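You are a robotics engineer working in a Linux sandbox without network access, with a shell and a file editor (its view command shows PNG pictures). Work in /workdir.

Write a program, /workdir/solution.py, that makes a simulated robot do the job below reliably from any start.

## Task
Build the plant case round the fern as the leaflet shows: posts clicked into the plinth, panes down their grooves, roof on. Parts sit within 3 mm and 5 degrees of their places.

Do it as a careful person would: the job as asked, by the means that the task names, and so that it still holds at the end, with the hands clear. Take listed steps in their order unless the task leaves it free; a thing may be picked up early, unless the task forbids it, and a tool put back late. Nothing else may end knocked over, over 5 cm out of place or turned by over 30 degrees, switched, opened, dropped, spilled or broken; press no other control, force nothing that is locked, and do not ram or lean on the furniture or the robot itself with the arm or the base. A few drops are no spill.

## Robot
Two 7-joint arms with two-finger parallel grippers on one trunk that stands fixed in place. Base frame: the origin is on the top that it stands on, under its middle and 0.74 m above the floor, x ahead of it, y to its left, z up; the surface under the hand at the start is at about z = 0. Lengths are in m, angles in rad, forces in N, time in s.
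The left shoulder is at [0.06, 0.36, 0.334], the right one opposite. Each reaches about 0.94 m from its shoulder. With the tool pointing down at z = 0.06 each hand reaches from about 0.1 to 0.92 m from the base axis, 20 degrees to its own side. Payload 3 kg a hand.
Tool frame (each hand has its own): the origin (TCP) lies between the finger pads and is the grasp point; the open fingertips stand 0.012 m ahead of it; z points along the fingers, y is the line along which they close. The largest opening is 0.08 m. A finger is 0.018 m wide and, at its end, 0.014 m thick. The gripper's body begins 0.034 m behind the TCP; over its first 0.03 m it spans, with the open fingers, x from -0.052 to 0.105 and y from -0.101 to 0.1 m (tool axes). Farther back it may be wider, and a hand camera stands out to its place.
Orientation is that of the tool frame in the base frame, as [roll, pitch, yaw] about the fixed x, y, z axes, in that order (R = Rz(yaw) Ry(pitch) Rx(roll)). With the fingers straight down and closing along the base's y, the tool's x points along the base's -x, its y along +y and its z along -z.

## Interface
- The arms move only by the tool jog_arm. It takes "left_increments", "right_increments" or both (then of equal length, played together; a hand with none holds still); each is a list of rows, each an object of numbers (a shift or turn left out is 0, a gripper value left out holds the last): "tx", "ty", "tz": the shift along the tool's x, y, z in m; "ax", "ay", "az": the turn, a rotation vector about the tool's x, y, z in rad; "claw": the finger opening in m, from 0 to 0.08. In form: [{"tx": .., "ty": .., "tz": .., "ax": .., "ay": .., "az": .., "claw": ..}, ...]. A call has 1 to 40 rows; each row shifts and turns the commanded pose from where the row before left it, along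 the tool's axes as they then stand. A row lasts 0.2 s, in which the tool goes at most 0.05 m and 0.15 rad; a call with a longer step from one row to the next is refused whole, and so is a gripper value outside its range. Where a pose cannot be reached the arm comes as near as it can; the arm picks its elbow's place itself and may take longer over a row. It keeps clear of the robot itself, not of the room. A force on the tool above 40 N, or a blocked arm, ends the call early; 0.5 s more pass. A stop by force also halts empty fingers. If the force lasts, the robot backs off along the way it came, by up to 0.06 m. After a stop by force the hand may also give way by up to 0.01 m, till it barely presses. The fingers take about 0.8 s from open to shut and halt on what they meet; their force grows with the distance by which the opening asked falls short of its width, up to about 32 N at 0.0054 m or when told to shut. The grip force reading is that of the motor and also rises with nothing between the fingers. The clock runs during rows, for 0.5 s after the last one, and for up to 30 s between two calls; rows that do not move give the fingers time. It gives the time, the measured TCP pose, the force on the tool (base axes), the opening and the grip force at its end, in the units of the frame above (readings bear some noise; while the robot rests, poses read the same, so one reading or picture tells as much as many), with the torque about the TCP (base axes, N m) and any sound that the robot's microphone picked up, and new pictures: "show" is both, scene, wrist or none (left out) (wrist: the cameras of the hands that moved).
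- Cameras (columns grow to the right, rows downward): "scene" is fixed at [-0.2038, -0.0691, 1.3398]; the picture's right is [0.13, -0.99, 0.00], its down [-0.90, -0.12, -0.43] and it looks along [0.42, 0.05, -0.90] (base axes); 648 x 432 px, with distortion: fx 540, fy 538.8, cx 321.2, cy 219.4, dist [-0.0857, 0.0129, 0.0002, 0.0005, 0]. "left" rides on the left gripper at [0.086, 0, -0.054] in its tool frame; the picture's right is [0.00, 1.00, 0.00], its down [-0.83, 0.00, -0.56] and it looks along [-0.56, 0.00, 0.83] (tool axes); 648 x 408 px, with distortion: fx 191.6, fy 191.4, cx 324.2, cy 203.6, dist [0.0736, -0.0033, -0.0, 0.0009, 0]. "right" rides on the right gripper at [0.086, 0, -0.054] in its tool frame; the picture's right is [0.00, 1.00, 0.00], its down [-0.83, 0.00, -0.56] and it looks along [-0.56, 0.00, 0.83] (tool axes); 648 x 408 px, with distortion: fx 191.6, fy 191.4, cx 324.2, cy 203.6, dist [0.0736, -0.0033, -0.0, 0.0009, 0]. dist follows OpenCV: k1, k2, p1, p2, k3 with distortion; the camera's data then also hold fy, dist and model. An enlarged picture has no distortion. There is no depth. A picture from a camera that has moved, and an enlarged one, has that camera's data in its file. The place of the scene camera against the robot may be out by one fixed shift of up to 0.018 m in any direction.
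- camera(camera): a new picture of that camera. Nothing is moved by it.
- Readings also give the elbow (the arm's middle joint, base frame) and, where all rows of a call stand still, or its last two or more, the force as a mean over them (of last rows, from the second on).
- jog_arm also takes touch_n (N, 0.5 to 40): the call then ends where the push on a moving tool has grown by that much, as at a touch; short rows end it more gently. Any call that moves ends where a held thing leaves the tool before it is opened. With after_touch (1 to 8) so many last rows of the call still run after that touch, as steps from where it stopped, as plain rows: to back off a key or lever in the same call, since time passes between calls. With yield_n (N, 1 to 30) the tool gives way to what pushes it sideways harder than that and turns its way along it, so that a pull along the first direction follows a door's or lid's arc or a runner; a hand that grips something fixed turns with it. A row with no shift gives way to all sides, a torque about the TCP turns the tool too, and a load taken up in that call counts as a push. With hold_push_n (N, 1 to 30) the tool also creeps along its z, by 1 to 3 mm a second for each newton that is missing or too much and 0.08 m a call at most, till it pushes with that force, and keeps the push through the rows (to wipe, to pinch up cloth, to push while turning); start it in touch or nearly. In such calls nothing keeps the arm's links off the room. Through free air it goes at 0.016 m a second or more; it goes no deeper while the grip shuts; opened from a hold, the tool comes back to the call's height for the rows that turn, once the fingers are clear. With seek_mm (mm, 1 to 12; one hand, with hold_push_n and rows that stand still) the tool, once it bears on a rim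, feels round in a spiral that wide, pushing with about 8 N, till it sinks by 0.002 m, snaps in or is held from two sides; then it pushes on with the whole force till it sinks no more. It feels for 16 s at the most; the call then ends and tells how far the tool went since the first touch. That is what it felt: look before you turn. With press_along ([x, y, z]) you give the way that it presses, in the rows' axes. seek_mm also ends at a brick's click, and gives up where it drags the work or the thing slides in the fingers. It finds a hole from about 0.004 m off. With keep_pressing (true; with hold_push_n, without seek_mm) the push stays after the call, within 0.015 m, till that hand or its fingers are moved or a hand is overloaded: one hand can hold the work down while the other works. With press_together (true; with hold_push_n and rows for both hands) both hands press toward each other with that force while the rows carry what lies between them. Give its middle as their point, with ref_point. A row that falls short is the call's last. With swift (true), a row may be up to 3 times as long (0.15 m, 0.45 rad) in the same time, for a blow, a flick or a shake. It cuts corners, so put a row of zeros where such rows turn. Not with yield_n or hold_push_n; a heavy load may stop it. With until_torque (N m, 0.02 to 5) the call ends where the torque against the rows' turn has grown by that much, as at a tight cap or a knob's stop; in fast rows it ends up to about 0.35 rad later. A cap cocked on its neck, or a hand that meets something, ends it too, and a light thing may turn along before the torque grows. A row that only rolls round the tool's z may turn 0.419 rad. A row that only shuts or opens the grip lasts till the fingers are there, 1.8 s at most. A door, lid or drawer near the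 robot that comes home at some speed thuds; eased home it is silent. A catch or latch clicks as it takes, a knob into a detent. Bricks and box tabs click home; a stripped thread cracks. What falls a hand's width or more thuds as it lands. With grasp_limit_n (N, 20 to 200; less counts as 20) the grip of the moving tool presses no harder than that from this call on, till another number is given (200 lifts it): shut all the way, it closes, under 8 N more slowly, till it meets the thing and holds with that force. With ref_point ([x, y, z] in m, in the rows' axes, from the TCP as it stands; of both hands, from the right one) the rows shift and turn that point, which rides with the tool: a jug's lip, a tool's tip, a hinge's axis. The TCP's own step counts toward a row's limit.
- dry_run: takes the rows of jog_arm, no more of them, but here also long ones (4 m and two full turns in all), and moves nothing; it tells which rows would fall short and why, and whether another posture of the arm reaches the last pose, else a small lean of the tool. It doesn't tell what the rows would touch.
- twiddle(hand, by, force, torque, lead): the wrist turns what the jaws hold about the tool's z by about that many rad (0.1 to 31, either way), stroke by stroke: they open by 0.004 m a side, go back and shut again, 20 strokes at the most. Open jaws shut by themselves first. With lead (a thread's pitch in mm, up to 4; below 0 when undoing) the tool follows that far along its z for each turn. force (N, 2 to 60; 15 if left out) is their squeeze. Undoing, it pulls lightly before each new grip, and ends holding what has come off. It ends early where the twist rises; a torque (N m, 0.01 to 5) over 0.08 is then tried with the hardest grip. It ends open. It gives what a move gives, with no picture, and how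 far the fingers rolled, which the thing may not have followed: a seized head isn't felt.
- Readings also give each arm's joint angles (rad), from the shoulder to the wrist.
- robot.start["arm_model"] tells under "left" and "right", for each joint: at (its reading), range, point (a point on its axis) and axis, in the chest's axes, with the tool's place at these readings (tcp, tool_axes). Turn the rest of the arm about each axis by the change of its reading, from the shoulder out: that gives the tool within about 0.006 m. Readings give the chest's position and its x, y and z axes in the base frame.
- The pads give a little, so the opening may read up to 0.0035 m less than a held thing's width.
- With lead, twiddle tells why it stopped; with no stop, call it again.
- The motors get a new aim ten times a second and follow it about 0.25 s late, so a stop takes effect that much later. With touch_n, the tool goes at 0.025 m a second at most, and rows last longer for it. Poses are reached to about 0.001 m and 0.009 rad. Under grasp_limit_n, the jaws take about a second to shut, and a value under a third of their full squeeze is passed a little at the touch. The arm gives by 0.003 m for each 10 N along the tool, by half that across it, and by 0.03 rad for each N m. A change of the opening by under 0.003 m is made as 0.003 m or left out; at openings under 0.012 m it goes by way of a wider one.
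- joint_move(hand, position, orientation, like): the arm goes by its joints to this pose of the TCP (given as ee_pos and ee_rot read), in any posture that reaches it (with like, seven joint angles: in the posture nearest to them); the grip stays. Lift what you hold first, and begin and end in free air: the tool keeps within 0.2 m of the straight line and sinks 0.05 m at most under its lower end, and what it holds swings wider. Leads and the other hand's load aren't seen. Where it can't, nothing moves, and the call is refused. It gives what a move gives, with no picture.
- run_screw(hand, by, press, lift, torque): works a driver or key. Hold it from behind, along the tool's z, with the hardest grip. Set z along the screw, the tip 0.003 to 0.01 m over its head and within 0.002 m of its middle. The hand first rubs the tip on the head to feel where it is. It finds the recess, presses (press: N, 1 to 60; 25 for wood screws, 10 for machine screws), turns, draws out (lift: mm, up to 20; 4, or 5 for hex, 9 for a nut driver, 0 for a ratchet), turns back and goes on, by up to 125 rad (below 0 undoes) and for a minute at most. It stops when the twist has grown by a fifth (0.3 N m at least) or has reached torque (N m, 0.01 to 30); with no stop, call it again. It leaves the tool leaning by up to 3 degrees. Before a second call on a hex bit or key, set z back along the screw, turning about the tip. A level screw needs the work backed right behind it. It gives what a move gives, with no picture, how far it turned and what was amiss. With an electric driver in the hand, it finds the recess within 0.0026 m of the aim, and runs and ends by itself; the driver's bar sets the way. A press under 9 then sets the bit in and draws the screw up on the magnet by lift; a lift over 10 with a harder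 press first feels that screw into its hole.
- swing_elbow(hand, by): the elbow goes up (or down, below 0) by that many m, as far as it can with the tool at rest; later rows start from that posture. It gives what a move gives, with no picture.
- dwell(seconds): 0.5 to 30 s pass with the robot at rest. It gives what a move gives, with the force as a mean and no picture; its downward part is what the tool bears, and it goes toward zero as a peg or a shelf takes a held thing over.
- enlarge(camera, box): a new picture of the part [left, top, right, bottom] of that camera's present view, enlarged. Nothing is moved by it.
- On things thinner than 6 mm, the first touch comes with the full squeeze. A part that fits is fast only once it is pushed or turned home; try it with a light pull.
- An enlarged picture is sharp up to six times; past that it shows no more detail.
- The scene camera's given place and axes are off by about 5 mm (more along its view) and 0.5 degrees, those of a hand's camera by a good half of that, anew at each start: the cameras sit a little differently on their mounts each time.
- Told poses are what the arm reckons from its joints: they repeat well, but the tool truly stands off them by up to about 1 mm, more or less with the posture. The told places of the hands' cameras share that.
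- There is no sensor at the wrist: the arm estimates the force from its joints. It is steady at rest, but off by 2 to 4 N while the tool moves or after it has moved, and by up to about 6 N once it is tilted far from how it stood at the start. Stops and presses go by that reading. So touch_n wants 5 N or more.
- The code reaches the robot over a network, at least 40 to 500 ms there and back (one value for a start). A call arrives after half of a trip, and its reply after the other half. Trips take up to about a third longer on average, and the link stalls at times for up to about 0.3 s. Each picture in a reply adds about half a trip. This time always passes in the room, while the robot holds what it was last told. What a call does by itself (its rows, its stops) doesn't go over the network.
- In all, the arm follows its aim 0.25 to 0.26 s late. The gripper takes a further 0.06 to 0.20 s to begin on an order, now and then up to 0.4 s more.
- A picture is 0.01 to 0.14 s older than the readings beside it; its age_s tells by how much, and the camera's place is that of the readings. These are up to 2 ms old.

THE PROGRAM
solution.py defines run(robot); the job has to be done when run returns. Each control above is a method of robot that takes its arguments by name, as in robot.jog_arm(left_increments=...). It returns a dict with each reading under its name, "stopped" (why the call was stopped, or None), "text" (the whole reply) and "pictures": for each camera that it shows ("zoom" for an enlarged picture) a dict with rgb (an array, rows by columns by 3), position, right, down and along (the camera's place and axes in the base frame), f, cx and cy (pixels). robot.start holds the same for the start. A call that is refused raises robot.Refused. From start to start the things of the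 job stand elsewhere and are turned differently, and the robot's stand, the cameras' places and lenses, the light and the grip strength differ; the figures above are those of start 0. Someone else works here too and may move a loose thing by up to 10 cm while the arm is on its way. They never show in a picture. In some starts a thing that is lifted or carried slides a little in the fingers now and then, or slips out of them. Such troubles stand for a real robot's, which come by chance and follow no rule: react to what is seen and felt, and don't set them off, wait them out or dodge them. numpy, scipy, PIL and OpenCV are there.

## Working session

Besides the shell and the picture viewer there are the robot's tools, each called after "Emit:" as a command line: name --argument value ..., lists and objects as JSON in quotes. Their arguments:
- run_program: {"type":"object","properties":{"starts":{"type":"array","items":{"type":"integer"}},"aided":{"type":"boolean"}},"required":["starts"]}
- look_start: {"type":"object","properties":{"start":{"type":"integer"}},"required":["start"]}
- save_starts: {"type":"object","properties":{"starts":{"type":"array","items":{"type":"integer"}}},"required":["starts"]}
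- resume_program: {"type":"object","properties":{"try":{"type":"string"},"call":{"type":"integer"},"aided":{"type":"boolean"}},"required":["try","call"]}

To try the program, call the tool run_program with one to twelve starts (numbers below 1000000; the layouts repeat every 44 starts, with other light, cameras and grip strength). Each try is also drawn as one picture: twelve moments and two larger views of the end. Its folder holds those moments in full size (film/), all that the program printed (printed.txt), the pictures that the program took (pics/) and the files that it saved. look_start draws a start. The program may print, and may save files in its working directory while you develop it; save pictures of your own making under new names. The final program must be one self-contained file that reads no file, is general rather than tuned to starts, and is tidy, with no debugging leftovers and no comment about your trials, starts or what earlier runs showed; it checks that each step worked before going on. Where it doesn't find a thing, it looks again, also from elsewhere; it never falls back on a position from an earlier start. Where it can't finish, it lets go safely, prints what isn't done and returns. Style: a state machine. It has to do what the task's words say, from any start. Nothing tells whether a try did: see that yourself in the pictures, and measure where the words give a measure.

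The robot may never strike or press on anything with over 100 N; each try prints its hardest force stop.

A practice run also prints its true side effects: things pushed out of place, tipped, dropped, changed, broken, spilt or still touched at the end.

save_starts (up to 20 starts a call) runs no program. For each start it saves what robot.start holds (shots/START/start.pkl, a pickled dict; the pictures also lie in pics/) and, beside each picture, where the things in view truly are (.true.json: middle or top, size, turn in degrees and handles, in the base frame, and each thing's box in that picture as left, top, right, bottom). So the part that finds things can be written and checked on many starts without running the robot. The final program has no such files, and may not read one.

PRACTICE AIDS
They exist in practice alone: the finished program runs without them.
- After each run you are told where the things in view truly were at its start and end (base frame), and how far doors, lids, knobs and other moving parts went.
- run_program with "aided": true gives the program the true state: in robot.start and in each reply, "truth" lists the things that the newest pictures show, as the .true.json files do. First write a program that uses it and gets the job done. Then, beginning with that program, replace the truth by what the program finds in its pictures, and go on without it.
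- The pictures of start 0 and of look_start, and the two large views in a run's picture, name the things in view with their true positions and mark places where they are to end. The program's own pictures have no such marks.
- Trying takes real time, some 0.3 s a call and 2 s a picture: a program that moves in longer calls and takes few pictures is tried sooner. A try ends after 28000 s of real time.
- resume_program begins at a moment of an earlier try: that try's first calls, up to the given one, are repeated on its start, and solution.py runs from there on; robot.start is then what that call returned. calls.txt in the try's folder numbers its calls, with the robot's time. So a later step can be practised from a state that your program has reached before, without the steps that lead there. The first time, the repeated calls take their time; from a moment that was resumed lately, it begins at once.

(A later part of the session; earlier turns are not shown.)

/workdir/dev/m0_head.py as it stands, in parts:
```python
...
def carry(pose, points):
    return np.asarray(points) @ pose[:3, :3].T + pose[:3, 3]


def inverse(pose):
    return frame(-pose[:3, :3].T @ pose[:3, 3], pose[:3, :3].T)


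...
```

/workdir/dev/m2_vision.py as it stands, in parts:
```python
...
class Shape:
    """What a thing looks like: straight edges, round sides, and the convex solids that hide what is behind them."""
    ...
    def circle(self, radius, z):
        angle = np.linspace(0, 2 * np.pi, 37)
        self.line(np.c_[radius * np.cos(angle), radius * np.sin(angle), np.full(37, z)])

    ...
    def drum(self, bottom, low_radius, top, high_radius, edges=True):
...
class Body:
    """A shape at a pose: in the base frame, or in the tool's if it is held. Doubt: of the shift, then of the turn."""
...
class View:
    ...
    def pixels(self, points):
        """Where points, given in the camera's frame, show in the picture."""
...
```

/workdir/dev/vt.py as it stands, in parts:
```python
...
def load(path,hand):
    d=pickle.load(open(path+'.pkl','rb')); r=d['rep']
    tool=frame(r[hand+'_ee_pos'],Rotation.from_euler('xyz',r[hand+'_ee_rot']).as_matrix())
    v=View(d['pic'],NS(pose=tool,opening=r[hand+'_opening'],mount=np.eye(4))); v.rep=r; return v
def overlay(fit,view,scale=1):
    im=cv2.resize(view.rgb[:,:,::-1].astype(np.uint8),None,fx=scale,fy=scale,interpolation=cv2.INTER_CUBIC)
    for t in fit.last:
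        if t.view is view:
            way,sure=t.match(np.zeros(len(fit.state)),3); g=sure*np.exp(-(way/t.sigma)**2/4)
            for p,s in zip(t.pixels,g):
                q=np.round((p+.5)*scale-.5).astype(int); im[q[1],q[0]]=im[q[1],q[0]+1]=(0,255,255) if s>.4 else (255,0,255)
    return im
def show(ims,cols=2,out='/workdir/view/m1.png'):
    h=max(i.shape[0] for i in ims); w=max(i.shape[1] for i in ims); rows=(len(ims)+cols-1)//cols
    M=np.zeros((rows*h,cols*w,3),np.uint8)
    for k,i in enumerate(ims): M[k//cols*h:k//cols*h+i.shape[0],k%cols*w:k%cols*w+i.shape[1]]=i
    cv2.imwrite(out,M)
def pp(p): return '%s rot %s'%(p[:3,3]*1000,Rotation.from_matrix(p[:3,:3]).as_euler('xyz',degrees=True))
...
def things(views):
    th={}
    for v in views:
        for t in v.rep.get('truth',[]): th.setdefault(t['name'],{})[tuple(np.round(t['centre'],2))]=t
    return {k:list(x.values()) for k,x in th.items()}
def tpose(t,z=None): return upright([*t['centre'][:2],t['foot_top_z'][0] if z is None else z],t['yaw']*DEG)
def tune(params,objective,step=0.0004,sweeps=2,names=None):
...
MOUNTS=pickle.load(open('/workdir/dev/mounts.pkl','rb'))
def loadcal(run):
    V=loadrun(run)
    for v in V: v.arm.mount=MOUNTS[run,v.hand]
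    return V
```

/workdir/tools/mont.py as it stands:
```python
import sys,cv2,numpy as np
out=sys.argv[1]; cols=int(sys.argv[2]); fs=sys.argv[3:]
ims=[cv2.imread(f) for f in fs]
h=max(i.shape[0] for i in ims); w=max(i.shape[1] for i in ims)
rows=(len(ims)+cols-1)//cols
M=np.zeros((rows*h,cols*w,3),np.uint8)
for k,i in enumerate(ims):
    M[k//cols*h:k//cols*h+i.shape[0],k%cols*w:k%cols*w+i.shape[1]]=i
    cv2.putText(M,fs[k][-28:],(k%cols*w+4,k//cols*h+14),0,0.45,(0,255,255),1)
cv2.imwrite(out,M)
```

```bash
cd /workdir && cat dev/m2b_find.py dev/rec.py dev/vt.py dev/exjob.py
```

```text
# ---------------------------------------------------------------- finding things by their colours

GREEN, CLAY, LEAF, BRASS, WARM, DARK, PAPER, WEIGHT = range(8)
CELL = 0.003
CARVE, DIL = 0.1, 1
BENCH = np.array([[-0.12, -0.72], [0.78, 0.75]])


def ramp(value, low, high):
    return np.clip((value - low) / (high - low), 0, 1)


def colour_layers(view):
    """How much each pixel looks like each material, times what the pixel counts for."""
    level = np.log(cv2.GaussianBlur(view.rgb, (0, 0), 0.7) + 10)
    level -= np.median(level[::4, ::4].reshape(-1, 3), 0)
    red, blue, light = level[..., 0] - level[..., 1], level[..., 2] - level[..., 1], level[..., 1]
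    grid = np.mgrid[2:view.size[0]:4, 2:view.size[1]:4].T
    rays = cv2.undistortPoints(((grid - view.centre) / view.focal).reshape(-1, 1, 2), np.eye(3), view.lens)[:, 0]
    camera = inverse(view.tool) @ view.camera
    free = ~view.gripper.hides(camera[:3, 3], carry(camera, np.c_[rays, np.ones(len(rays))]))
    weight = cv2.resize(cv2.erode(free.reshape(grid.shape[:2]).astype(np.float32), None), tuple(view.size))
    layers = [ramp(-red - 0.65 * blue - 0.14 * np.minimum(light, 0), 0.07, 0.17) * ramp(blue, -0.45, -0.3),
              ramp(red, 0.22, 0.34) * ramp(blue, -0.6, -0.4),
              ramp(-red, 0.1, 0.25) * ramp(-blue, 0.2, 0.35),
              ramp(-blue, 0.3, 0.55) * ramp(red, -0.05, 0.05),
              ramp(red - blue, -0.08, 0.25),
              ramp(-light, 0.3, 1.0),
              ramp(light - cv2.GaussianBlur(light, (0, 0), 25), 0.0, 0.2) * ramp(red - blue, 0.25, 0.15),
              np.ones_like(red)]
    layers = np.dstack(layers).astype(np.float32)
    layers[..., GREEN] = 1 / (cv2.dilate(layers[..., GREEN], np.ones((DIL, DIL), np.uint8)) + CARVE)
    return layers * weight[..., None]


class Survey:
    """Several wide views, projected onto level sheets above the bench, on which things are sought by their marks."""

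    def __init__(self, views):
        self.views, self.layers, self.sheets = views, [colour_layers(view) for view in views], {}
        self.grid = np.moveaxis(np.mgrid[BENCH[0, 0]:BENCH[1, 0]:CELL, BENCH[0, 1]:BENCH[1, 1]:CELL], 0, 2)

    def sheet(self, level):
        if level not in self.sheets:
            points = np.dstack([self.grid, np.full(self.grid.shape[:2], level * 0.005)]).astype(np.float32)
            total = 0
            for view, layers in zip(self.views, self.layers):
                local = carry(inverse(view.camera).astype(np.float32), points)
                pixels = view.pixels(local)
                nearness = (0.3 / np.linalg.norm(local, axis=2, keepdims=True)) ** 2
                total = total + np.dstack([pick_pixels(half, pixels) for half in np.dsplit(layers, 2)]) * nearness
            sheet = np.moveaxis(total / (total[..., WEIGHT:] + 0.03), 2, 0).astype(np.float32, order="C")
            sheet[GREEN] = 1 / (sheet[GREEN] + (1 - sheet[WEIGHT]) * 2) - CARVE
            self.sheets[level] = sheet
        return self.sheets[level]

    def find(self, marks, rests, count=1, apart=0.03, taken=()):
        """The best (score, pose) pairs for marks (x, y, z, material, weight) among the rests, anywhere on the bench."""
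        border = 45
        rows, columns = np.array(self.grid.shape[:2]) - 2 * border
        best, which = np.full((rows, columns), -np.inf, np.float32), np.zeros((rows, columns), int)
        for k, rest in enumerate(rests):
            score = np.zeros((rows, columns), np.float32)
            for (x, y, z), (material, weight) in zip(carry(rest, marks[:, :3]), marks[:, 3:]):
                i, j = border + round(x / CELL), border + round(y / CELL)
                sheet = self.sheet(round(z / 0.005))[int(material)]
                score += np.float32(weight) * sheet[i:i + rows, j:j + columns]
            which[score > best] = k
            best = np.maximum(best, score)
        places = np.dstack([self.grid[border:-border, border:-border], np.zeros((rows, columns))])
        if len(taken):
            best[block_distance(places + 0.001 * UP, taken) <= 0] = -np.inf
        found = []
        for _ in range(count):
            at = np.unravel_index(np.argmax(best), best.shape)
            found.append((best[at] / np.maximum(marks[:, 4], 0).sum(), shifted(rests[which[at]], places[at])))
            best[np.linalg.norm(places - places[at], axis=2) < apart] = -np.inf
        return found


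def spots(material, weight, points):
    """Marks at these points that share one weight."""
    return np.array([(*point, material, weight / len(points)) for point in points])


def round_about(radius, z, count=8, x=0.0, y=0.0):
    return [(x + radius * np.cos(a), y + radius * np.sin(a), z) for a in np.arange(count) * 2 * np.pi / count]


def turned(rest, period, step):
    return [upright((0, 0, 0), yaw * DEG) @ rest for yaw in np.arange(0, period, step)]


PLINTH_MARKS = np.vstack([
    spots(WARM, 1, round_about(0.0273, 0.029, 12)),
    spots(WARM, -1, round_about(0.04, PLINTH_TOP) + [(0.06 * a, 0.045 * b, PLINTH_TOP) for a, b in CORNERS]),
    spots(DARK, 1, [(*SOCKET * corner, PLINTH_TOP) for corner in CORNERS]),
    spots(DARK, -1, [(*(SOCKET - back) * corner, PLINTH_TOP) for corner in CORNERS for back in 0.016 * np.eye(2)])])
FERN_MARKS = np.vstack([
    spots(CLAY, 2, [point for z in (0.008, 0.022, 0.036) for point in round_about(0.016, z, 6)]),
    spots(CLAY, -1.5, round_about(0.04, 0.025) + [(0, 0, -0.02), (0, 0, 0.075)]),
    spots(LEAF, 1, [(0, 0, z) for z in (0.07, 0.08, 0.09)])])
POST_MARKS = np.vstack([
    spots(GREEN, 1, [(0, 0, z) for z in (0.03, 0.06, 0.09, 0.12)]),
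    spots(GREEN, 1, round_about(0.006, 0.148, 4)),
    spots(GREEN, -1.5, round_about(0.021, 0.148) + round_about(0.021, 0.1, 4) + [(0, 0, 0.175)])])
ROOF_MARKS = np.vstack([
    spots(GREEN, 2, [(x, 0.067 * b, 0.011) for x in np.linspace(-0.085, 0.085, 5) for b in (-1, 1)]
          + [(0.087 * a, y, 0.011) for y in (-0.035, 0, 0.035) for a in (-1, 1)]),
    spots(GREEN, -2, [(x, y * b, 0.011) for x in (-0.05, 0, 0.05) for y in (0.045, 0.084) for b in (-1, 1)]
          + [(x * a, y, 0.011) for y in (-0.03, 0.03) for x in (0.062, 0.104) for a in (-1, 1)]),
    spots(BRASS, 1, round_about(0.004, 0.066, 4))])
LEAFLET_HALF, LEAFLET_SLOPE, LEAFLET_TOP = 0.21, 0.51, 0.265
LEAFLET_MARKS = np.vstack([
    spots(PAPER, 1, [(0.004, y, 0.008) for y in np.linspace(-0.13, 0.13, 9)]),
    spots(PAPER, -1, [(-0.012, y, 0.0) for y in np.linspace(-0.13, 0.13, 9)])])


def pane_marks(half):
    rail = np.linspace(-half + 0.01, half - 0.01, 7)
    return np.vstack([
        spots(GREEN, 1, [(x, 0, 0.127) for x in rail]),
        spots(GREEN, 1, [(side * (half - 0.005), 0, z) for side in (-1, 1) for z in (0.04, 0.07, 0.1)]),
        spots(GREEN, -0.7, [(x, y, 0.131) for x in rail[1::2] for y in (-0.013, 0.013)]),
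        spots(GREEN, -0.7, [(side * (half + 0.008), 0, z) for side in (-1, 1) for z in (0.1, 0.127)]),
        spots(GREEN, -0.3, [(x, 0, 0.07) for x in rail[2:5]])])

# ---- development only: records pictures and calls
import pickle, time
np.set_printoptions(precision=4,suppress=True,linewidth=200)
class Recorder:
    def __init__(s,robot):
        s.robot=robot; s.start=robot.start; s.Refused=robot.Refused; s.last=dict(robot.start); s.n=0; s.label=''; s.log=open('log.txt','w')
    def __getattr__(s,name):
        def call(**kw):
            r=getattr(s.robot,name)(**kw); s.n+=1; s.last={**s.last,**r}
            for cam,pic in (r.get('pictures') or {}).items():
                p=dict(pic); p['rgb']=cv2.imencode('.png',pic['rgb'][:,:,::-1])[1]
                pickle.dump(dict(pic=p,hand=kw.get('camera',cam),label=s.label,rep={k:v for k,v in s.last.items() if k not in('pictures','arm_model','text')}),open('v%03d.pkl'%s.n,'wb'))
            h=kw.get('hand') or ('left' if 'left_increments' in kw else 'right' if 'right_increments' in kw else None)
            how={k:v for k,v in kw.items() if k in('touch_n','box','camera','grasp_limit_n')}
            if h: print(s.n,s.label,name,h,'t',r['t'],r[h+'_ee_pos'],r[h+'_ee_rot'],'F',r[h+'_contact_force'],'o',r[h+'_opening'],how or '',(r['stopped'] or '')[:90],r.get('heard') or '',file=s.log,flush=True)
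            else: print(s.n,s.label,name,how,r.get('heard') or '',file=s.log,flush=True)
            return r
        return call
import pickle,time,sys,json
from types import SimpleNamespace as NS
for m in ('m0_head','m1_motion','m2_vision','m2b_find'): exec(open('/workdir/dev/%s.py'%m).read())
np.set_printoptions(precision=2,suppress=True,linewidth=170)
def load(path,hand):
    d=pickle.load(open(path+'.pkl','rb')); r=d['rep']
    tool=frame(r[hand+'_ee_pos'],Rotation.from_euler('xyz',r[hand+'_ee_rot']).as_matrix())
    v=View(d['pic'],NS(pose=tool,opening=r[hand+'_opening'],mount=np.eye(4))); v.rep=r; return v
def overlay(fit,view,scale=1):
    im=cv2.resize(view.rgb[:,:,::-1].astype(np.uint8),None,fx=scale,fy=scale,interpolation=cv2.INTER_CUBIC)
    for t in fit.last:
        if t.view is view:
            way,sure=t.match(np.zeros(len(fit.state)),3); g=sure*np.exp(-(way/t.sigma)**2/4)
            for p,s in zip(t.pixels,g):
                q=np.round((p+.5)*scale-.5).astype(int); im[q[1],q[0]]=im[q[1],q[0]+1]=(0,255,255) if s>.4 else (255,0,255)
    return im
def show(ims,cols=2,out='/workdir/view/m1.png'):
    h=max(i.shape[0] for i in ims); w=max(i.shape[1] for i in ims); rows=(len(ims)+cols-1)//cols
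    M=np.zeros((rows*h,cols*w,3),np.uint8)
    for k,i in enumerate(ims): M[k//cols*h:k//cols*h+i.shape[0],k%cols*w:k%cols*w+i.shape[1]]=i
    cv2.imwrite(out,M)
def pp(p): return '%s rot %s'%(p[:3,3]*1000,Rotation.from_matrix(p[:3,:3]).as_euler('xyz',degrees=True))
STAND=lambda s,a: np.array([s,s,0,0,0,a])
import glob
def loadv(path):
    d=pickle.load(open(path,'rb')); r=d['rep']; hand=d['hand']; p=d['pic']; p['rgb']=cv2.imdecode(p['rgb'],1)[:,:,::-1]
    tool=frame(r[hand+'_ee_pos'],Rotation.from_euler('xyz',r[hand+'_ee_rot']).as_matrix())
    v=View(p,NS(pose=tool,opening=r[hand+'_opening'],mount=d.get('mount',np.eye(4)))); v.rep=r; v.hand=hand; v.label=d['label']; v.path=path; return v
def loadrun(run): return [loadv(p) for p in sorted(glob.glob('/workdir/runs/%s/v*.pkl'%run))]
def things(views):
    th={}
    for v in views:
        for t in v.rep.get('truth',[]): th.setdefault(t['name'],{})[tuple(np.round(t['centre'],2))]=t
    return {k:list(x.values()) for k,x in th.items()}
def tpose(t,z=None): return upright([*t['centre'][:2],t['foot_top_z'][0] if z is None else z],t['yaw']*DEG)
def tune(params,objective,step=0.0004,sweeps=2,names=None):
    for s in range(sweeps):
        for k in (names or params):
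            c=params[k]; r=[]
            for d in (-step,0,step):
                params[k]=c+d; r.append(objective(params))
            den=r[0]-2*r[1]+r[2]
            d=np.clip(0.5*(r[0]-r[2])/den,-2,2) if den<0 else 2*np.sign(r[2]-r[0])
            params[k]=c+d*step; print(k,'%.2f'%(params[k]*1000),'(%.1f %.1f %.1f)'%tuple(r),end=' | ',flush=True)
        print()
MOUNTS=pickle.load(open('/workdir/dev/mounts.pkl','rb'))

def loadcal(run):
    V=loadrun(run)
    for v in V: v.arm.mount=MOUNTS[run,v.hand]
    return V
import pickle, json
np.set_printoptions(precision=4,suppress=True,linewidth=160)
def project(pic, P):
    P = np.atleast_2d(P) - pic['position']
    x = P @ pic['right']/(P @ pic['along']); y = P @ pic['down']/(P @ pic['along'])
    if pic.get('dist') is not None:
        k1, k2, p1, p2, k3 = pic['dist']; r2 = x*x+y*y; g = 1+k1*r2+k2*r2*r2+k3*r2**3
        x, y = x*g+2*p1*x*y+p2*(r2+2*x*x), y*g+p1*(r2+2*y*y)+2*p2*x*y
    return np.stack([pic['f']*x+pic['cx'], pic.get('fy', pic['f'])*y+pic['cy']], 1)
class Job:
    def __init__(s,robot):
        s.robot=robot; s.reply=robot.start; s.arms={h:Arm(s,h) for h in ('left','right')}; s.seen=set(s.reply); s.n=0
    def other(s,a): return s.arms['left' if a.hand=='right' else 'right']
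    def call(s,name,**kw):
        r=getattr(s.robot,name)(**kw); s.n+=1; s.reply={**s.reply,**r} if name in ('camera','enlarge') else r
        new={k:v for k,v in r.items() if k not in s.seen and 'mean force' not in k and 'joints allow' not in k}
        h=kw.get('hand') or ('left' if 'left_increments' in kw else 'right' if 'right_increments' in kw else None)
        if h: print(s.n,name,h,'t',r['t'],r[h+'_ee_pos'],r[h+'_ee_rot'],'F',r[h+'_contact_force'],'o',r[h+'_opening'],r['stopped'] or '',new or '', np.array(r[h+'_joint angles'])-kw['like'] if 'like' in kw else '')
        return r
    def save(s,name,pic):
        cv2.imwrite(name+'.png', pic['rgb'][:, :, ::-1])
        pickle.dump(dict(pic=pic, rep={k: v for k, v in s.reply.items() if k != 'pictures'}), open(name+'.pkl', 'wb'))
    def shot(s,cam,name):
        pic=s.call('camera',camera=cam)['pictures'][cam]; s.save(name,pic); return pic
    def zoom(s,cam,pic,P,w,name):
        u, v = project(pic, P)[0]; h = w*408/648
        u=np.clip(u,w/2,647-w/2); v=np.clip(v,h/2,407-h/2)
        z=s.call('enlarge',camera=cam,box=[int(u-w/2),int(v-h/2),int(u+w/2),int(v+h/2)])['pictures']['zoom']; s.save(name,z)
    def truth(s,name):
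        return [t for t in s.reply['truth'] if t['name']==name]
    def show(s,name):
        print('   TRUTH',name,[(t['centre'],t['yaw'],t['tilt'],t['foot_top_z']) for t in s.truth(name)])
def side_grasp(p,az,tilt,back=0.0):
    # fingers point along azimuth az, tilted from the vertical, camera on top
    g=hand_down(p,az+np.pi,tilt); return shifted(g,-back*g[:3,2])
def world(j):
    B=[]
    for t in j.robot.start['truth']:
        if t['name'] in ('long pane','short pane','corner post','slate plinth','hipped roof'):
            B.append(block(upright(t['centre'],t['yaw']*DEG),np.array(t['size'][:2])/2,t['foot_top_z'][1]))
    l=j.truth('case leaflet')[0]['centre']
    return B+[block(frame([l[0]+dx,l[1],0]),(0.097-dx,0.21),h) for dx,h in ((0,0.07),(0.017,0.135),(0.034,0.2),(0.05,0.27))]
```

```bash
cd /workdir && cat dev/ex5.py dev/ex6.py dev/ex7.py dev/fake.py; cat dev/ex4.py; ls runs; python3 -c "
import pickle,json
d=pickle.load(open('shots/0/start.pkl','rb'))
print(d.keys()); print(d['text'][:1500])
"; cat shots/0/pics/000_scene.true.json | head -c 2500
```

```text
def run(robot):
    j=Job(robot); L=j.arms['left']; R=j.arms['right']
    j.reply=robot.dwell(seconds=0.5)
    PL=upright([0.397,0.018,0],12*DEG)
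    P=[upright([0.2630,0.402,0],-91*DEG),upright([0.2617,0.332,0],-91*DEG),upright([0.2603,0.262,0],-91*DEG),upright([0.259,0.192,0],-91*DEG)]
    panes=[upright([x,-0.325,0],-90*DEG) for x in (0.488,0.433,0.378,0.323)]
    roof=upright([0.452,0.303,0],175*DEG)
    fixed=[block(frame([0.641+dx,0,0]),(0.097-dx,0.21),h) for dx,h in ((0,0.07),(0.017,0.135),(0.034,0.2),(0.05,0.27))]+[block(PL,(.097,.077),.022),block(PL,(0,0),.123,radius=.028)]
    ob={('post',i):block(p,(.009,.009),.162) for i,p in enumerate(P)}
    ob.update({('pane',i):block(p,(.075 if i<2 else .055,.004),.14) for i,p in enumerate(panes)})
    ob['roof']=block(roof,(.094,.074),.06)
    B=lambda: fixed+list(ob.values())
    R.travel(PARKED,B())
    def near(name,p):
        t=[t for t in j.truth(name) if np.hypot(*(np.array(t['centre'])-p[:3,3])[:2])<0.03]
        print('   TRUTH',name,[(t['centre'],t['yaw'],t['tilt'],t['foot_top_z']) for t in t],'aim',p[:2,3])
    def pick(A,key,obj,h,Gs,opening,lift,load,name):
        del_=ob.pop(key)
        ways=[[obj@G,shifted(obj@G,[0,0,0.07])] for G in Gs]
        k,q=A.choose(ways,B(),opening=opening); A.travel(q,B()+[del_]); A.grip(opening); G=Gs[k]
        pic=j.shot(A.hand,name+'_a'); j.zoom(A.hand,pic,carry(obj,[0,0,h]),250,name+'_az')
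        A.move(obj@G,step=0.02); pic=j.shot(A.hand,name+'_b'); A.grip(0)
        A.move(shifted(obj@G,[0,0,0.06]),step=0.015)
        A.load=np.array([[*carry(inverse(G),b[:3]),b[3]] for b in load])
        return G
    def bring(A,goals,lift):
        ways=[[g,shifted(g,[0,0,lift])] for g in goals]
        k,q=A.choose(ways,B(),load=np.zeros((0,4))); A.travel(q,B()); return goals[k]
    for i,(sx,sy) in enumerate([(1,-1),(-1,-1),(1,1),(-1,1)]):
        Gs=[hand_down([0,0,0.147],90*DEG,t*DEG) for t in (30,45)]
        G=pick(L,('post',3-i),P[3-i],0.16,Gs,0.04,0.06,[(0,0,z,0.013) for z in np.arange(0.025,0.14,0.02)],'post%d'%i)
        S=PL@frame([0.08*sx,0.06*sy,0])
        g=bring(L,[S@upright([0,0,-0.004],k*90*DEG)@G for k in range(4)],0.06)
        L.move(shifted(g,[0,0,0.022])); pic=j.shot('left','post%d_c'%i); near('corner post',S); j.zoom('left',pic,carry(S,[0,0,0.03]),108,'post%d_cz'%i)
        L.move(shifted(g,[0,0,-0.004]),step=0.003,touch_n=6); j.shot('left','post%d_d'%i); near('corner post',S)
        for n in range(5):
            L.move(shifted(L.pose,[0,0,-0.002]),step=0.001,touch_n=25)
            if n in (1,4): j.shot('left','post%d_e'%i); near('corner post',S)
            if L.force[2]>24: break
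        L.move(shifted(g,[0,0,0.0])); L.move(shifted(g,[0,0,0.003]),step=0.001); j.shot('left','post%d_f'%i); near('corner post',S)
        L.move(shifted(g,[0,0,0.0]))
        L.grip(0.04); L.load=np.zeros((0,4)); L.move(shifted(g,[0,0,0.07])); j.shot('left','post%d_g'%i); near('corner post',S)
        ob['post',3-i]=block(S,(.009,.009),.158)
def run(robot):
    j=Job(robot); L=j.arms['left']; R=j.arms['right']
    j.reply=robot.dwell(seconds=0.5)
    PL=upright([0.397,0.018,0],12*DEG)
    panes=[upright([x,-0.325,0],-90*DEG) for x in (0.4885,0.4335,0.3785,0.3235)]
    roof=upright([0.452,0.303,0],175*DEG)
    fixed=[block(frame([0.641+dx,0,0]),(0.097-dx,0.21),h) for dx,h in ((0,0.07),(0.017,0.135),(0.034,0.2),(0.05,0.27))]+[block(PL,(.097,.077),.022),block(PL,(0,0),.123,radius=.028)]
    ob={('post',i):block(PL@frame([0.08*sx,0.06*sy,0]),(.009,.009),.158) for i,(sx,sy) in enumerate([(1,-1),(-1,-1),(1,1),(-1,1)])}
    ob.update({('pane',i):block(p,(.075 if i<2 else .055,.004),.14) for i,p in enumerate(panes)})
    ob['roof']=block(roof,(.094,.074),.06)
    B=lambda: fixed+list(ob.values())
    def near(name,p):
        t=[t for t in j.truth(name) if np.hypot(*(np.array(t['centre'])-p[:3,3])[:2])<0.03]
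        print('   TRUTH',name,[(t['centre'],t['yaw'],t['tilt'],t['foot_top_z']) for t in t],'aim',p[:2,3])
    def settle(A,g,n=2):
        for _ in range(n):
            A.move(g); print('      err mm',(A.pose[:3,3]-g[:3,3])*1000,'mrad',turn_of(A.pose[:3,:3]@g[:3,:3].T)*1000)
    def nudge(A,v,n=1,**how):
        d=A.pose[:3,:3].T@np.array(v)/n
        return A.jog([dict(tx=d[0],ty=d[1],tz=d[2])]*n,**how)
    NOLOAD=np.zeros((0,4))
    plan=[(1,R,PL@upright([0,0.06,0]),0.0),(0,R,PL@upright([0,-0.06,0]),0.0025),(2,R,PL@upright([0.08,0,0],90*DEG),0.0),(3,L,PL@upright([-0.08,0,0],90*DEG),0.0)]
    for i,A,S,off in plan:
        O=j.other(A)
        if np.abs(O.posture-PARKED).max()>0.1: O.travel(PARKED,B())
        name='pane%d'%i; kind='long pane' if i<2 else 'short pane'; half=0.0745 if i<2 else 0.0545
        me=ob.pop(('pane',i)); obj=panes[i]
        Gs=[hand_down([0,0,0.132],y*DEG) for y in (0,180)]
        k,q=A.choose([[obj@G,shifted(obj@G,[0,0,0.07])] for G in Gs],B(),opening=0.03); A.travel(q,B()+[me]); A.grip(0.03); G=Gs[k]
        pic=j.shot(A.hand,name+'_a'); near(kind,obj); j.zoom(A.hand,pic,carry(obj,[0,0,0.14]),280,name+'_az')
        A.move(obj@G,step=0.02); settle(A,obj@G,1); j.shot(A.hand,name+'_b'); A.grip(0); j.shot(A.hand,name+'_b2'); near(kind,obj)
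        A.move(shifted(obj@G,[0,0,0.05]),step=0.015)
        A.load=np.array([[*carry(inverse(G),[x,0,z]),0.016] for x in np.linspace(-half+.01,half-.01,6) for z in (0.022,0.06,0.1)])
        goals=[S@upright([0,off,0.013],k*180*DEG)@G for k in range(2)]
        k,q=A.choose([[g,shifted(g,[0,0,0.165])] for g in goals],B(),load=NOLOAD); A.travel(q,B()); g=goals[k]
        settle(A,shifted(g,[0,0,0.142]),3)
        pic=j.shot(A.hand,name+'_c'); near(kind,S)
        e=S[:3,0]*np.sign(S[:3,0]@g[:3,0])*(half+0.0055)
        j.zoom(A.hand,pic,S[:3,3]+e+[0,0,0.157],108,name+'_cz')
        r=nudge(A,[0,0,-0.02],5,touch_n=6); pic=j.shot(A.hand,name+'_d'); near(kind,S)
        if r['stopped']:
            r=A.jog([{'tx':0}]*2,hold_push_n=8,seek_mm=5); print(r['text']); j.shot(A.hand,name+'_d2'); near(kind,S)
        r=nudge(A,[0,0,g[2,3]-0.004-A.pose[2,3]],20,touch_n=8); j.shot(A.hand,name+'_e'); near(kind,S)
        r=nudge(A,[0,0,-0.004],2,touch_n=12); j.shot(A.hand,name+'_e2'); near(kind,S)
        nudge(A,[0,0,0.003]); A.grip(0.03); A.load=NOLOAD; nudge(A,[0,0,0.07],4); j.shot(A.hand,name+'_f'); near(kind,S)
        ob['pane',i]=block(S,(half,.004),.155)
    A=L; me=ob.pop('roof')
    Gs=[hand_down([0,0,0.075],y*DEG) for y in range(0,360,90)]
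    k,q=A.choose([[roof@G,shifted(roof@G,[0,0,0.1])] for G in Gs],B(),opening=0.05); A.travel(q,B()+[me]); A.grip(0.05); G=Gs[k]
    pic=j.shot('left','roof_a'); near('hipped roof',roof); j.zoom('left',pic,carry(roof,[0,0,0.04]),300,'roof_az')
    A.move(roof@G,step=0.02); j.shot('left','roof_b'); A.grip(0)
    A.move(shifted(roof@G,[0,0,0.1]),step=0.015); j.shot('left','roof_b2'); near('hipped roof',roof)
    A.load=np.array([[*carry(inverse(G),[x,y,0.025]),0.02] for x in np.linspace(-.08,.08,5) for y in np.linspace(-.06,.06,4)])
    goals=[PL@upright([0,0,0.14],k*180*DEG)@G for k in range(2)]
    k,q=A.choose([[g,shifted(g,[0,0,0.06])] for g in goals],B(),load=NOLOAD); A.travel(q,B()); g=goals[k]
    settle(A,shifted(g,[0,0,0.02]),2); j.shot('left','roof_c'); near('hipped roof',PL); j.shot('scene','roof_cs')
    nudge(A,[0,0,-0.03],10,touch_n=6); j.shot('left','roof_d'); near('hipped roof',PL)
    nudge(A,[0,0,-0.006],3,touch_n=20); j.shot('left','roof_e'); near('hipped roof',PL)
    nudge(A,[0,0,0.005]); A.grip(0.05); A.load=NOLOAD; nudge(A,[0,0,0.08],4); j.shot('left','roof_f'); near('hipped roof',PL)
class Job:
    def __init__(s,robot):
        s.robot=robot; s.reply=robot.start; s.arms={h:Arm(s,h) for h in ('left','right')}
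    def other(s,a): return s.arms['left' if a.hand=='right' else 'right']
    def call(s,name,**kw):
        r=getattr(s.robot,name)(**kw); s.reply={**s.reply,**r} if name in ('camera','enlarge') else r
        return r
def run(robot):
    robot=Recorder(robot); j=Job(robot); L=j.arms['left']; R=j.arms['right']
    T=lambda name:[t for t in j.reply['truth'] if t['name']==name]
    PL=np.array(T('slate plinth')[0]['centre']); l=T('case leaflet')[0]['centre']
    B=[block(frame([0.36,0,0]),(0.17,0.55),0.165)]+[block(frame([l[0]+dx,l[1],0]),(0.097-dx,0.21),h) for dx,h in ((0,0.07),(0.017,0.135),(0.034,0.2),(0.05,0.27))]
    for A in (L,R):
        p=A.pose; A.move(frame([0.43,p[1,3],0.38],p[:3,:3]),step=0.04)
    def go(A,g,blocks=B):
        k,q=A.choose([[g]],blocks); A.travel(q,blocks)
    def zoom(A,box): return j.call('enlarge',camera=A.hand,box=box)
    robot.label='survey'
    for A,y in ((L,0.33),(R,-0.33),(R,-0.06),(R,-0.33),(L,0.1)):
        if y==-0.33 and 'done' in locals(): go(A,hand_down([0.42,y,0.36],0,10*DEG))
        else: go(A,hand_down([0.34,y,0.34],0,22*DEG))
        if y==-0.33: done=1
        j.call('camera',camera=A.hand)
    B0=B[1:]+[block(frame([0.36,PL[1]+s*0.36,0]),(0.17,0.24),0.165) for s in(-1,1)]
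    for A in (L,R):
        robot.label='cal'
        ways=[[hand_down([PL[0],PL[1],z],(a+b)*DEG) for z,b in ((0.15,-110),(0.15,0),(0.15,110))][::-1] for a in (-60,-30,0,30,60)]
        k,q=A.choose(ways,B0); A.travel(q,B0)
        for b in (0,1,2):
            if b: A.jog([{'az':-110*DEG/6}]*6)
            zoom(A,[170,0,478,300]) if b else zoom(A,[100,0,548,282])
        A.jog([{'tz':-0.03}]*4)
        for b in (0,1,2):
            if b: A.jog([{'az':110*DEG/6}]*6)
            zoom(A,[220,10,428,230])
        robot.label='close'
        if A is L:
            go(A,hand_down([0.32,0.3,0.22],0,25*DEG)); j.call('camera',camera='left'); zoom(A,[150,60,498,280])
            A.travel(PARKED,B)
        else:
            f=T('potted button fern')
            go(A,hand_down([0.33,-0.2,0.22],0,10*DEG)); j.call('camera',camera='right'); zoom(A,[150,0,498,220])
import pickle,time,sys
exec(open('dev/m0_head.py').read()); exec(open('dev/m1_motion.py').read())
np.set_printoptions(precision=3,suppress=True,linewidth=160)
class J:
    def __init__(s,i):
        s.reply=pickle.load(open(f'shots/{i}/start.pkl','rb')); s.arms={h:Arm(s,h) for h in ('left','right')}
    def other(s,a): return s.arms['left' if a.hand=='right' else 'right']
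import json
def truth(i):
    th={}
    for c in ['scene','left','right']:
        for t in json.load(open(f'shots/{i}/pics/000_{c}.true.json'))['things']:
            th.setdefault(t['name'],{})[tuple(t['centre'])]=t
    return {k:list(v.values()) for k,v in th.items()}
def side_grasp(p,az,tilt,back=0.0):
    g=hand_down(p,az+np.pi,tilt); return shifted(g,-back*g[:3,2])
def world(th):
    B=[]
    for n in ('long pane','short pane','corner post','slate plinth','hipped roof'):
        for t in th[n]: B.append(block(upright(t['centre'],t['yaw']*DEG),np.array(t['size'][:2])/2,t['foot_top_z'][1]))
    l=th['case leaflet'][0]['centre']
    B+= [block(frame([l[0]+dx,l[1],0]),(0.097-dx,0.21),h) for dx,h in ((0,0.07),(0.017,0.135),(0.034,0.2),(0.05,0.27))]
    return B
def run(robot):
    j=Job(robot); L=j.arms['left']; R=j.arms['right']
    B=world(j); F=np.array(j.truth('potted button fern')[0]['centre']); C=np.array(j.truth('slate plinth')[0]['centre'])
    fern=block(frame(F),(0,0),0.11,radius=0.028)
    L.travel(PARKED,B+[fern])
    P=F*[1,1,0]+[0,0,0.009+0.042]
    azs=np.arange(0,360,15)*DEG
    ways=[[side_grasp(P,a,65*DEG),side_grasp(P,a,65*DEG,0.06)] for a in azs]
    k,q=R.choose(ways,B); R.travel(q,B+[fern]); j.shot('right','r1'); a=azs[k]; print('az',a/DEG)
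    for t in (65,60,55,50,45,40,35,30):
        R.move(side_grasp(P,a,t*DEG),step=0.01); j.shot('right','f%d'%t); j.show('potted button fern')
        f=j.truth('potted button fern')[0]
        if f['tilt']>3: break
    R.move(side_grasp(P,a,65*DEG),step=0.01); j.shot('right','g'); j.show('potted button fern')
    R.move(side_grasp(P,a,65*DEG,0.04),step=0.01)
    for h in (0.095,0.085,0.075,0.065):
        G=F*[1,1,0]+[0,0,0.009+h]
        R.move(side_grasp(G,a,75*DEG),step=0.01); R.grip(0,20); j.shot('right','h%d'%(h*1000)); j.show('potted button fern'); R.grip(0.08)
    R.move(side_grasp(P,a,65*DEG),step=0.01); R.grip(0,200); j.shot('right','held'); j.show('potted button fern')
    R.move(shifted(R.pose,[0,0,0.07]));j.shot('right','held2'); j.show('potted button fern')
    ways=[[side_grasp(C+[0,0,0.051],a,65*DEG),side_grasp(C+[0,0,0.11],a,65*DEG)] for a in azs]
    R.load=np.array([[*(R.pose[:3,:3].T@[0,0,-0.02]),0.03]])
    k,q=R.choose(ways,B,load=np.zeros((0,4))); R.travel(q,B); j.shot('right','held3'); j.show('potted button fern')
    R.move(side_grasp(C+[0,0,0.065],azs[k],65*DEG)); j.shot('right','held4'); j.show('potted button fern')
    R.move(side_grasp(C+[0,0,0.048],azs[k],65*DEG),step=0.003,touch_n=6); j.shot('right','held5'); j.show('potted button fern')
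    R.grip(0.08); R.move(side_grasp(C+[0,0,0.051],azs[k],65*DEG,0.06)); j.shot('right','put'); j.show('potted button fern');j.show('slate plinth')
002_start1
005_start0
006_start0
007_start0
008_start0
009_start0
010_start37
011_start37
012_start37
013_start1
013_start16
013_start37
014_start12
014_start26
014_start33
014_start39
014_start41
014_start46
014_start5
014_start50
015_start37
dict_keys(['stopped', 'text', 't', 'left_ee_pos', 'left_ee_rot', 'left_contact_force', 'left_moment', 'left_opening', 'left_finger_force', 'left_joint angles', 'left_elbow', 'right_ee_pos', 'right_ee_rot', 'right_contact_force', 'right_moment', 'right_opening', 'right_finger_force', 'right_joint angles', 'right_elbow', 'chest position', 'chest axes', 'pictures', 'arm_model'])
t: 0.0
left_ee_pos: [0.5771, 0.2615, 0.3341]
left_ee_rot: [3.141, 0.0, -3.142]
left_contact_force: [0.0, 0.0, 0.0]
left_moment: [0.0, 0.0, 0.0]
left_opening: 0.0799
left_finger_force: 0.1
left_joint angles: [0.086, -0.063, 0.101, 2.138, 0.007, 1.066, 0.183]
left_elbow: [0.1211, 0.3458, 0.6549]
right_ee_pos: [0.5328, -0.2083, 0.2967]
right_ee_rot: [3.141, 0.0, -3.142]
right_contact_force: [0.0, 0.0, 0.0]
right_moment: [0.0, 0.0, 0.0]
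right_opening: 0.0799
right_finger_force: 0.0
right_joint angles: [0.215, -0.112, 0.094, 2.295, 0.012, 0.958, 0.302]
right_elbow: [0.1039, -0.3429, 0.657]
chest position: [-0.0001, 0.0001, 0.3339]
chest axes: [[1.0, 0.0004, 0.0], [-0.0004, 1.0, 0.0], [0.0, 0.0, 1.0]]
{"time_s": 0.0, "things": [{"name": "slate plinth", "centre": [0.354, -0.064, 0.015], "size": [0.194, 0.154, 0.03], "yaw": -98.0, "tilt": 0, "foot_top_z": [0.0, 0.03], "box": [308, 208, 393, 280]}, {"name": "potted button fern", "centre": [0.302, -0.24, 0.06], "size": [0.055, 0.055, 0.101], "yaw": -35.0, "tilt": 0, "foot_top_z": [0.009, 0.11], "box": [406, 249, 432, 278]}, {"name": "long pane", "centre": [0.489, -0.375, 0.075], "size": [0.149, 0.008, 0.131], "yaw": -90.0, "tilt": 1, "foot_top_z": [0.009, 0.14], "box": [441, 186, 504, 215]}, {"name": "short pane", "centre": [0.324, -0.375, 0.075], "size": [0.109, 0.008, 0.131], "yaw": -90.0, "tilt": 1, "foot_top_z": [0.009, 0.14], "box": [446, 246, 472, 269]}, {"name": "short pane", "centre": [0.379, -0.375, 0.075], "size": [0.109, 0.008, 0.131], "yaw": -90.0, "tilt": 1, "foot_top_z": [0.009, 0.14], "box": [447, 225, 479, 247]}, {"name": "long pane", "centre": [0.434, -0.375, 0.075], "size": [0.149, 0.008, 0.131], "yaw": -90.0, "tilt": 1, "foot_top_z": [0.009, 0.14], "box": [440, 205, 509, 229]}, {"name": "hipped roof", "centre": [0.471, 0.279, 0.047], "size": [0.188, 0.148, 0.076], "yaw": -99.0, "tilt": 0, "foot_top_z": [0.009, 0.085], "handles": [[0.471, 0.279, 0.075]], "box": [192, 161, 274, 223]}, {"name": "corner post", "centre": [0.247, 0.35, 0.087], "size": [0.018, 0.018, 0.15], "yaw": -93.0, "tilt": 0, "foot_top_z": [0.012, 0.162], "box": [173, 236, 194, 263]}, {"name": "corner post", "centre": [0.243, 0.28, 0.087], "size": [0.018, 0.018, 0.15], "yaw":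 -93.0, "tilt": 0, "foot_top_z": [0.012, 0.162], "box": [201, 241, 219, 269]}, {"name": "corner post", "centre": [0.239, 0.21, 0.087], "size": [0.018, 0.018, 0.15], "yaw": -93.0, "tilt": 0, "foot_top_z": [0.012, 0.162], "box": [229, 246, 246, 273]}, {"name": "corner post", "centre": [0.235, 0.14, 0.087], "size": [0.018, 0.018, 0.15], "yaw": -93.0, "tilt": 0, "foot_top_z": [0.012, 0.162], "box": [257, 251, 272, 278]}, {"name": "case leaflet", "centre": [0.64, -0.07, 0.133], "size": [0.42, 0.193, 0.265], "yaw": -90.0, "tilt": 0, "foot_top_z": [0.0, 0.265], "box": [286, 74, 440, 191]}, {"name": "potted snake plant", "centre": [0.652, 0.485, 0.289], "size": [0.156, 0.171, 0.578], "yaw": 90.0, "tilt": 0, "foot_top_z": [0.0, 0.578], "box": [99, -7, 202, 153]}, {"name": "right case parts board", "centre": [0.37, -0.375, 0.019], "size": [0.3, 0.32, 0.037], "yaw": -90.0, "tilt": 0, "foot_top_z": [0.0, 0.037], "box": [407, 193, 518, 310]}, {"name": "left case pa
```

View /workdir/start0/pics/000_scene.png

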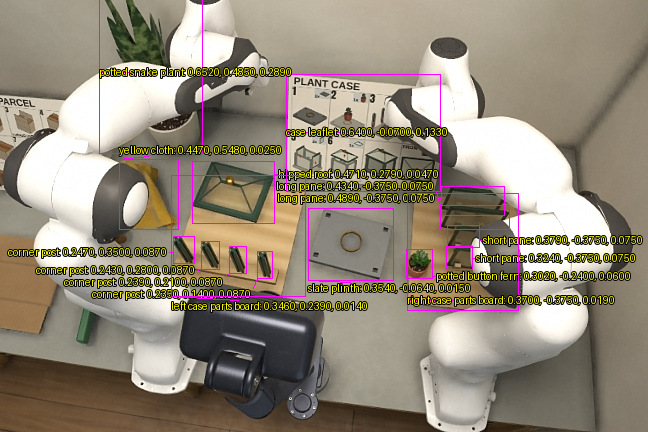

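```bash
cd /workdir && ls runs/010_start37 runs/009_start0 | head -80; ls runs/010_start37/pics | head -30
```

```text
runs/009_start0:
calls.txt
film
film.png
mast1.pkl
mast1.png
mast2.pkl
mast2.png
pics
printed.txt
solution.py

runs/010_start37:
calls.txt
f55.pkl
f55.png
f60.pkl
f60.png
f65.pkl
f65.png
film
film.png
g.pkl
g.png
h65.pkl
h65.png
h75.pkl
h75.png
h85.pkl
h85.png
h95.pkl
h95.png
held.pkl
held.png
held2.pkl
held2.png
held3.pkl
held3.png
held4.pkl
held4.png
held5.pkl
held5.png
pics
printed.txt
put.pkl
put.png
r1.pkl
r1.png
solution.py
000_left.json
000_left.png
000_right.json
000_right.png
000_scene.json
000_scene.png
005_right.json
005_right.png
007_right.json
007_right.png
009_right.json
009_right.png
011_right.json
011_right.png
013_right.json
013_right.png
018_right.json
018_right.png
023_right.json
023_right.png
028_right.json
028_right.png
032_right.json
032_right.png
037_right.json
037_right.png
039_right.json
039_right.png
042_right.json
042_right.png
```

```bash
cd /workdir && python3 tools/mont.py view/m1.png 2 runs/010_start37/r1.png runs/010_start37/held3.png runs/010_start37/held4.png runs/010_start37/put.png
```

```text
(no output)
```

View /workdir/view/m1.png

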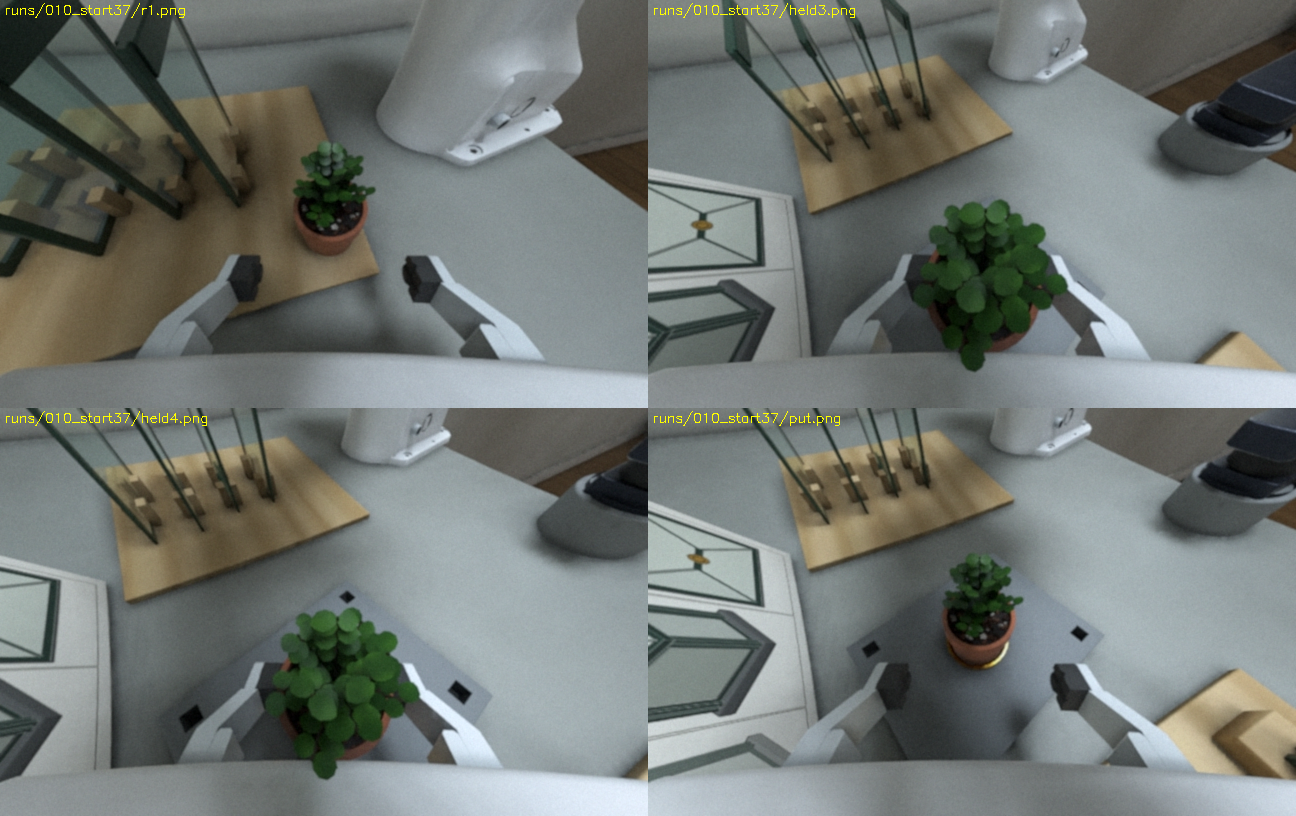

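```bash
cd /workdir && cat > dev/t_fern.py <<'EOF'
exec(open('/workdir/dev/vt.py').read())
P=dict(r0=.0225,r1=.0255,z1=.037,R=.0275,z2=.049,ri=.0245)
def fshape(p):
    s=Shape(); s.drum(0,p['r0'],p['z1'],p['r1']); s.drum(p['z1'],p['R'],p['z2'],p['R']); s.circle(p['ri'],p['z2']); s.drum(0.056,0.02,0.098,0.016,edges=False); return s
sets=[]
for nm,c,z in (('r1',None,None),('put',None,None)):
    v=load('runs/010_start37/'+nm,'right'); v.arm.mount=MOUNTS['013_start37','right']
    t=things([v])['potted button fern'][0]; sets.append(([v],tpose(t)))
for run in ('013_start37','014_start5','014_start12','014_start26','014_start41','014_start39'):
    V=[v for v in loadcal(run) if v.hand=='right' and v.label=='close']
    th=things(V)
    if 'potted button fern' in th: sets.append((V,tpose(th['potted button fern'][0])))
def run(p,verbose=False):
    tot=0; ims=[]
    for V,pose in sets:
        b=Body(fshape(p),pose.copy(),np.array([.002,.002,.0005,0,0,0])); f=Fit(V,[b]).run(); tot+=b.support*b.seen
        if verbose:
            print(pp(b.pose),'d',(b.pose[:3,3]-pose[:3,3])*1000,'sup %.2f seen %.1f'%(b.support,b.seen))
            v=V[-1]; u=v.pixels(carry(inverse(v.camera),carry(pose,[0,0,.04]))); sc=4 if v.focal[0]<250 else 3
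            im=overlay(f,v,sc); x,y=(u*sc).astype(int); ims.append(cv2.copyMakeBorder(im,200,200,200,200,0)[y:y+400,x:x+400])
    if verbose: show(ims[:6],3)
    return tot
tune(P,run,step=0.0007,sweeps=3)
run(P,True)
EOF
python3 dev/t_fern.py
```

```text
r0 23.90 (61.9 62.5 64.1) | r1 26.90 (67.5 68.2 69.1) | z1 36.49 (72.3 72.2 71.3) | R 27.60 (56.8 72.4 63.7) | z2 50.40 (71.4 72.8 73.6) | ri 24.38 (66.4 73.5 58.7) | 
r0 23.86 (71.6 74.1 70.9) | r1 28.30 (71.6 74.2 82.1) | z1 36.75 (79.0 79.5 79.4) | R 27.62 (64.2 79.5 65.6) | z2 49.73 (80.1 79.5 77.4) | ri 24.39 (67.9 80.1 68.5) | 
r0 23.91 (77.9 80.1 78.5) | r1 26.90 (82.5 80.5 77.4) | z1 36.40 (74.3 74.3 73.4) | R 27.56 (62.2 74.0 58.2) | z2 50.05 (73.7 74.7 74.6) | ri 24.32 (65.2 74.7 61.2) | 
[ 242.8  -222.44    8.76] rot [ -0.   0. 120.] d [-0.2  -0.44 -0.24] sup 0.46 seen 15.4
[396.17  17.2   21.91] rot [ -0.  -0. 106.] d [ 0.17 -0.8  -0.09] sup 0.38 seen 15.6
[ 242.91 -223.38    8.91] rot [ -0.   0. 120.] d [-0.09 -1.38 -0.09] sup 0.42 seen 24.1
[ 150.48 -197.66   -0.37] rot [-0.01 -0.02 11.01] d [ 7.48 -2.66 -0.37] sup 0.18 seen 17.7
[ 158.08 -206.89    0.06] rot [ 0.  0. 62.] d [-0.92 -0.89  0.06] sup 0.56 seen 29.7
[ 232.42 -209.79    9.16] rot [ 0.  0. 89.] d [-0.58 -0.79  0.16] sup 0.51 seen 26.6
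[ 225.06 -339.99    9.09] rot [  0.     0.01 113.  ] d [ 1.06 -0.99  0.09] sup 0.46 seen 39.4
[  67. -170.    0.] rot [  0.   0. -45.] d [0. 0. 0.] sup 0.00 seen 0.0
```

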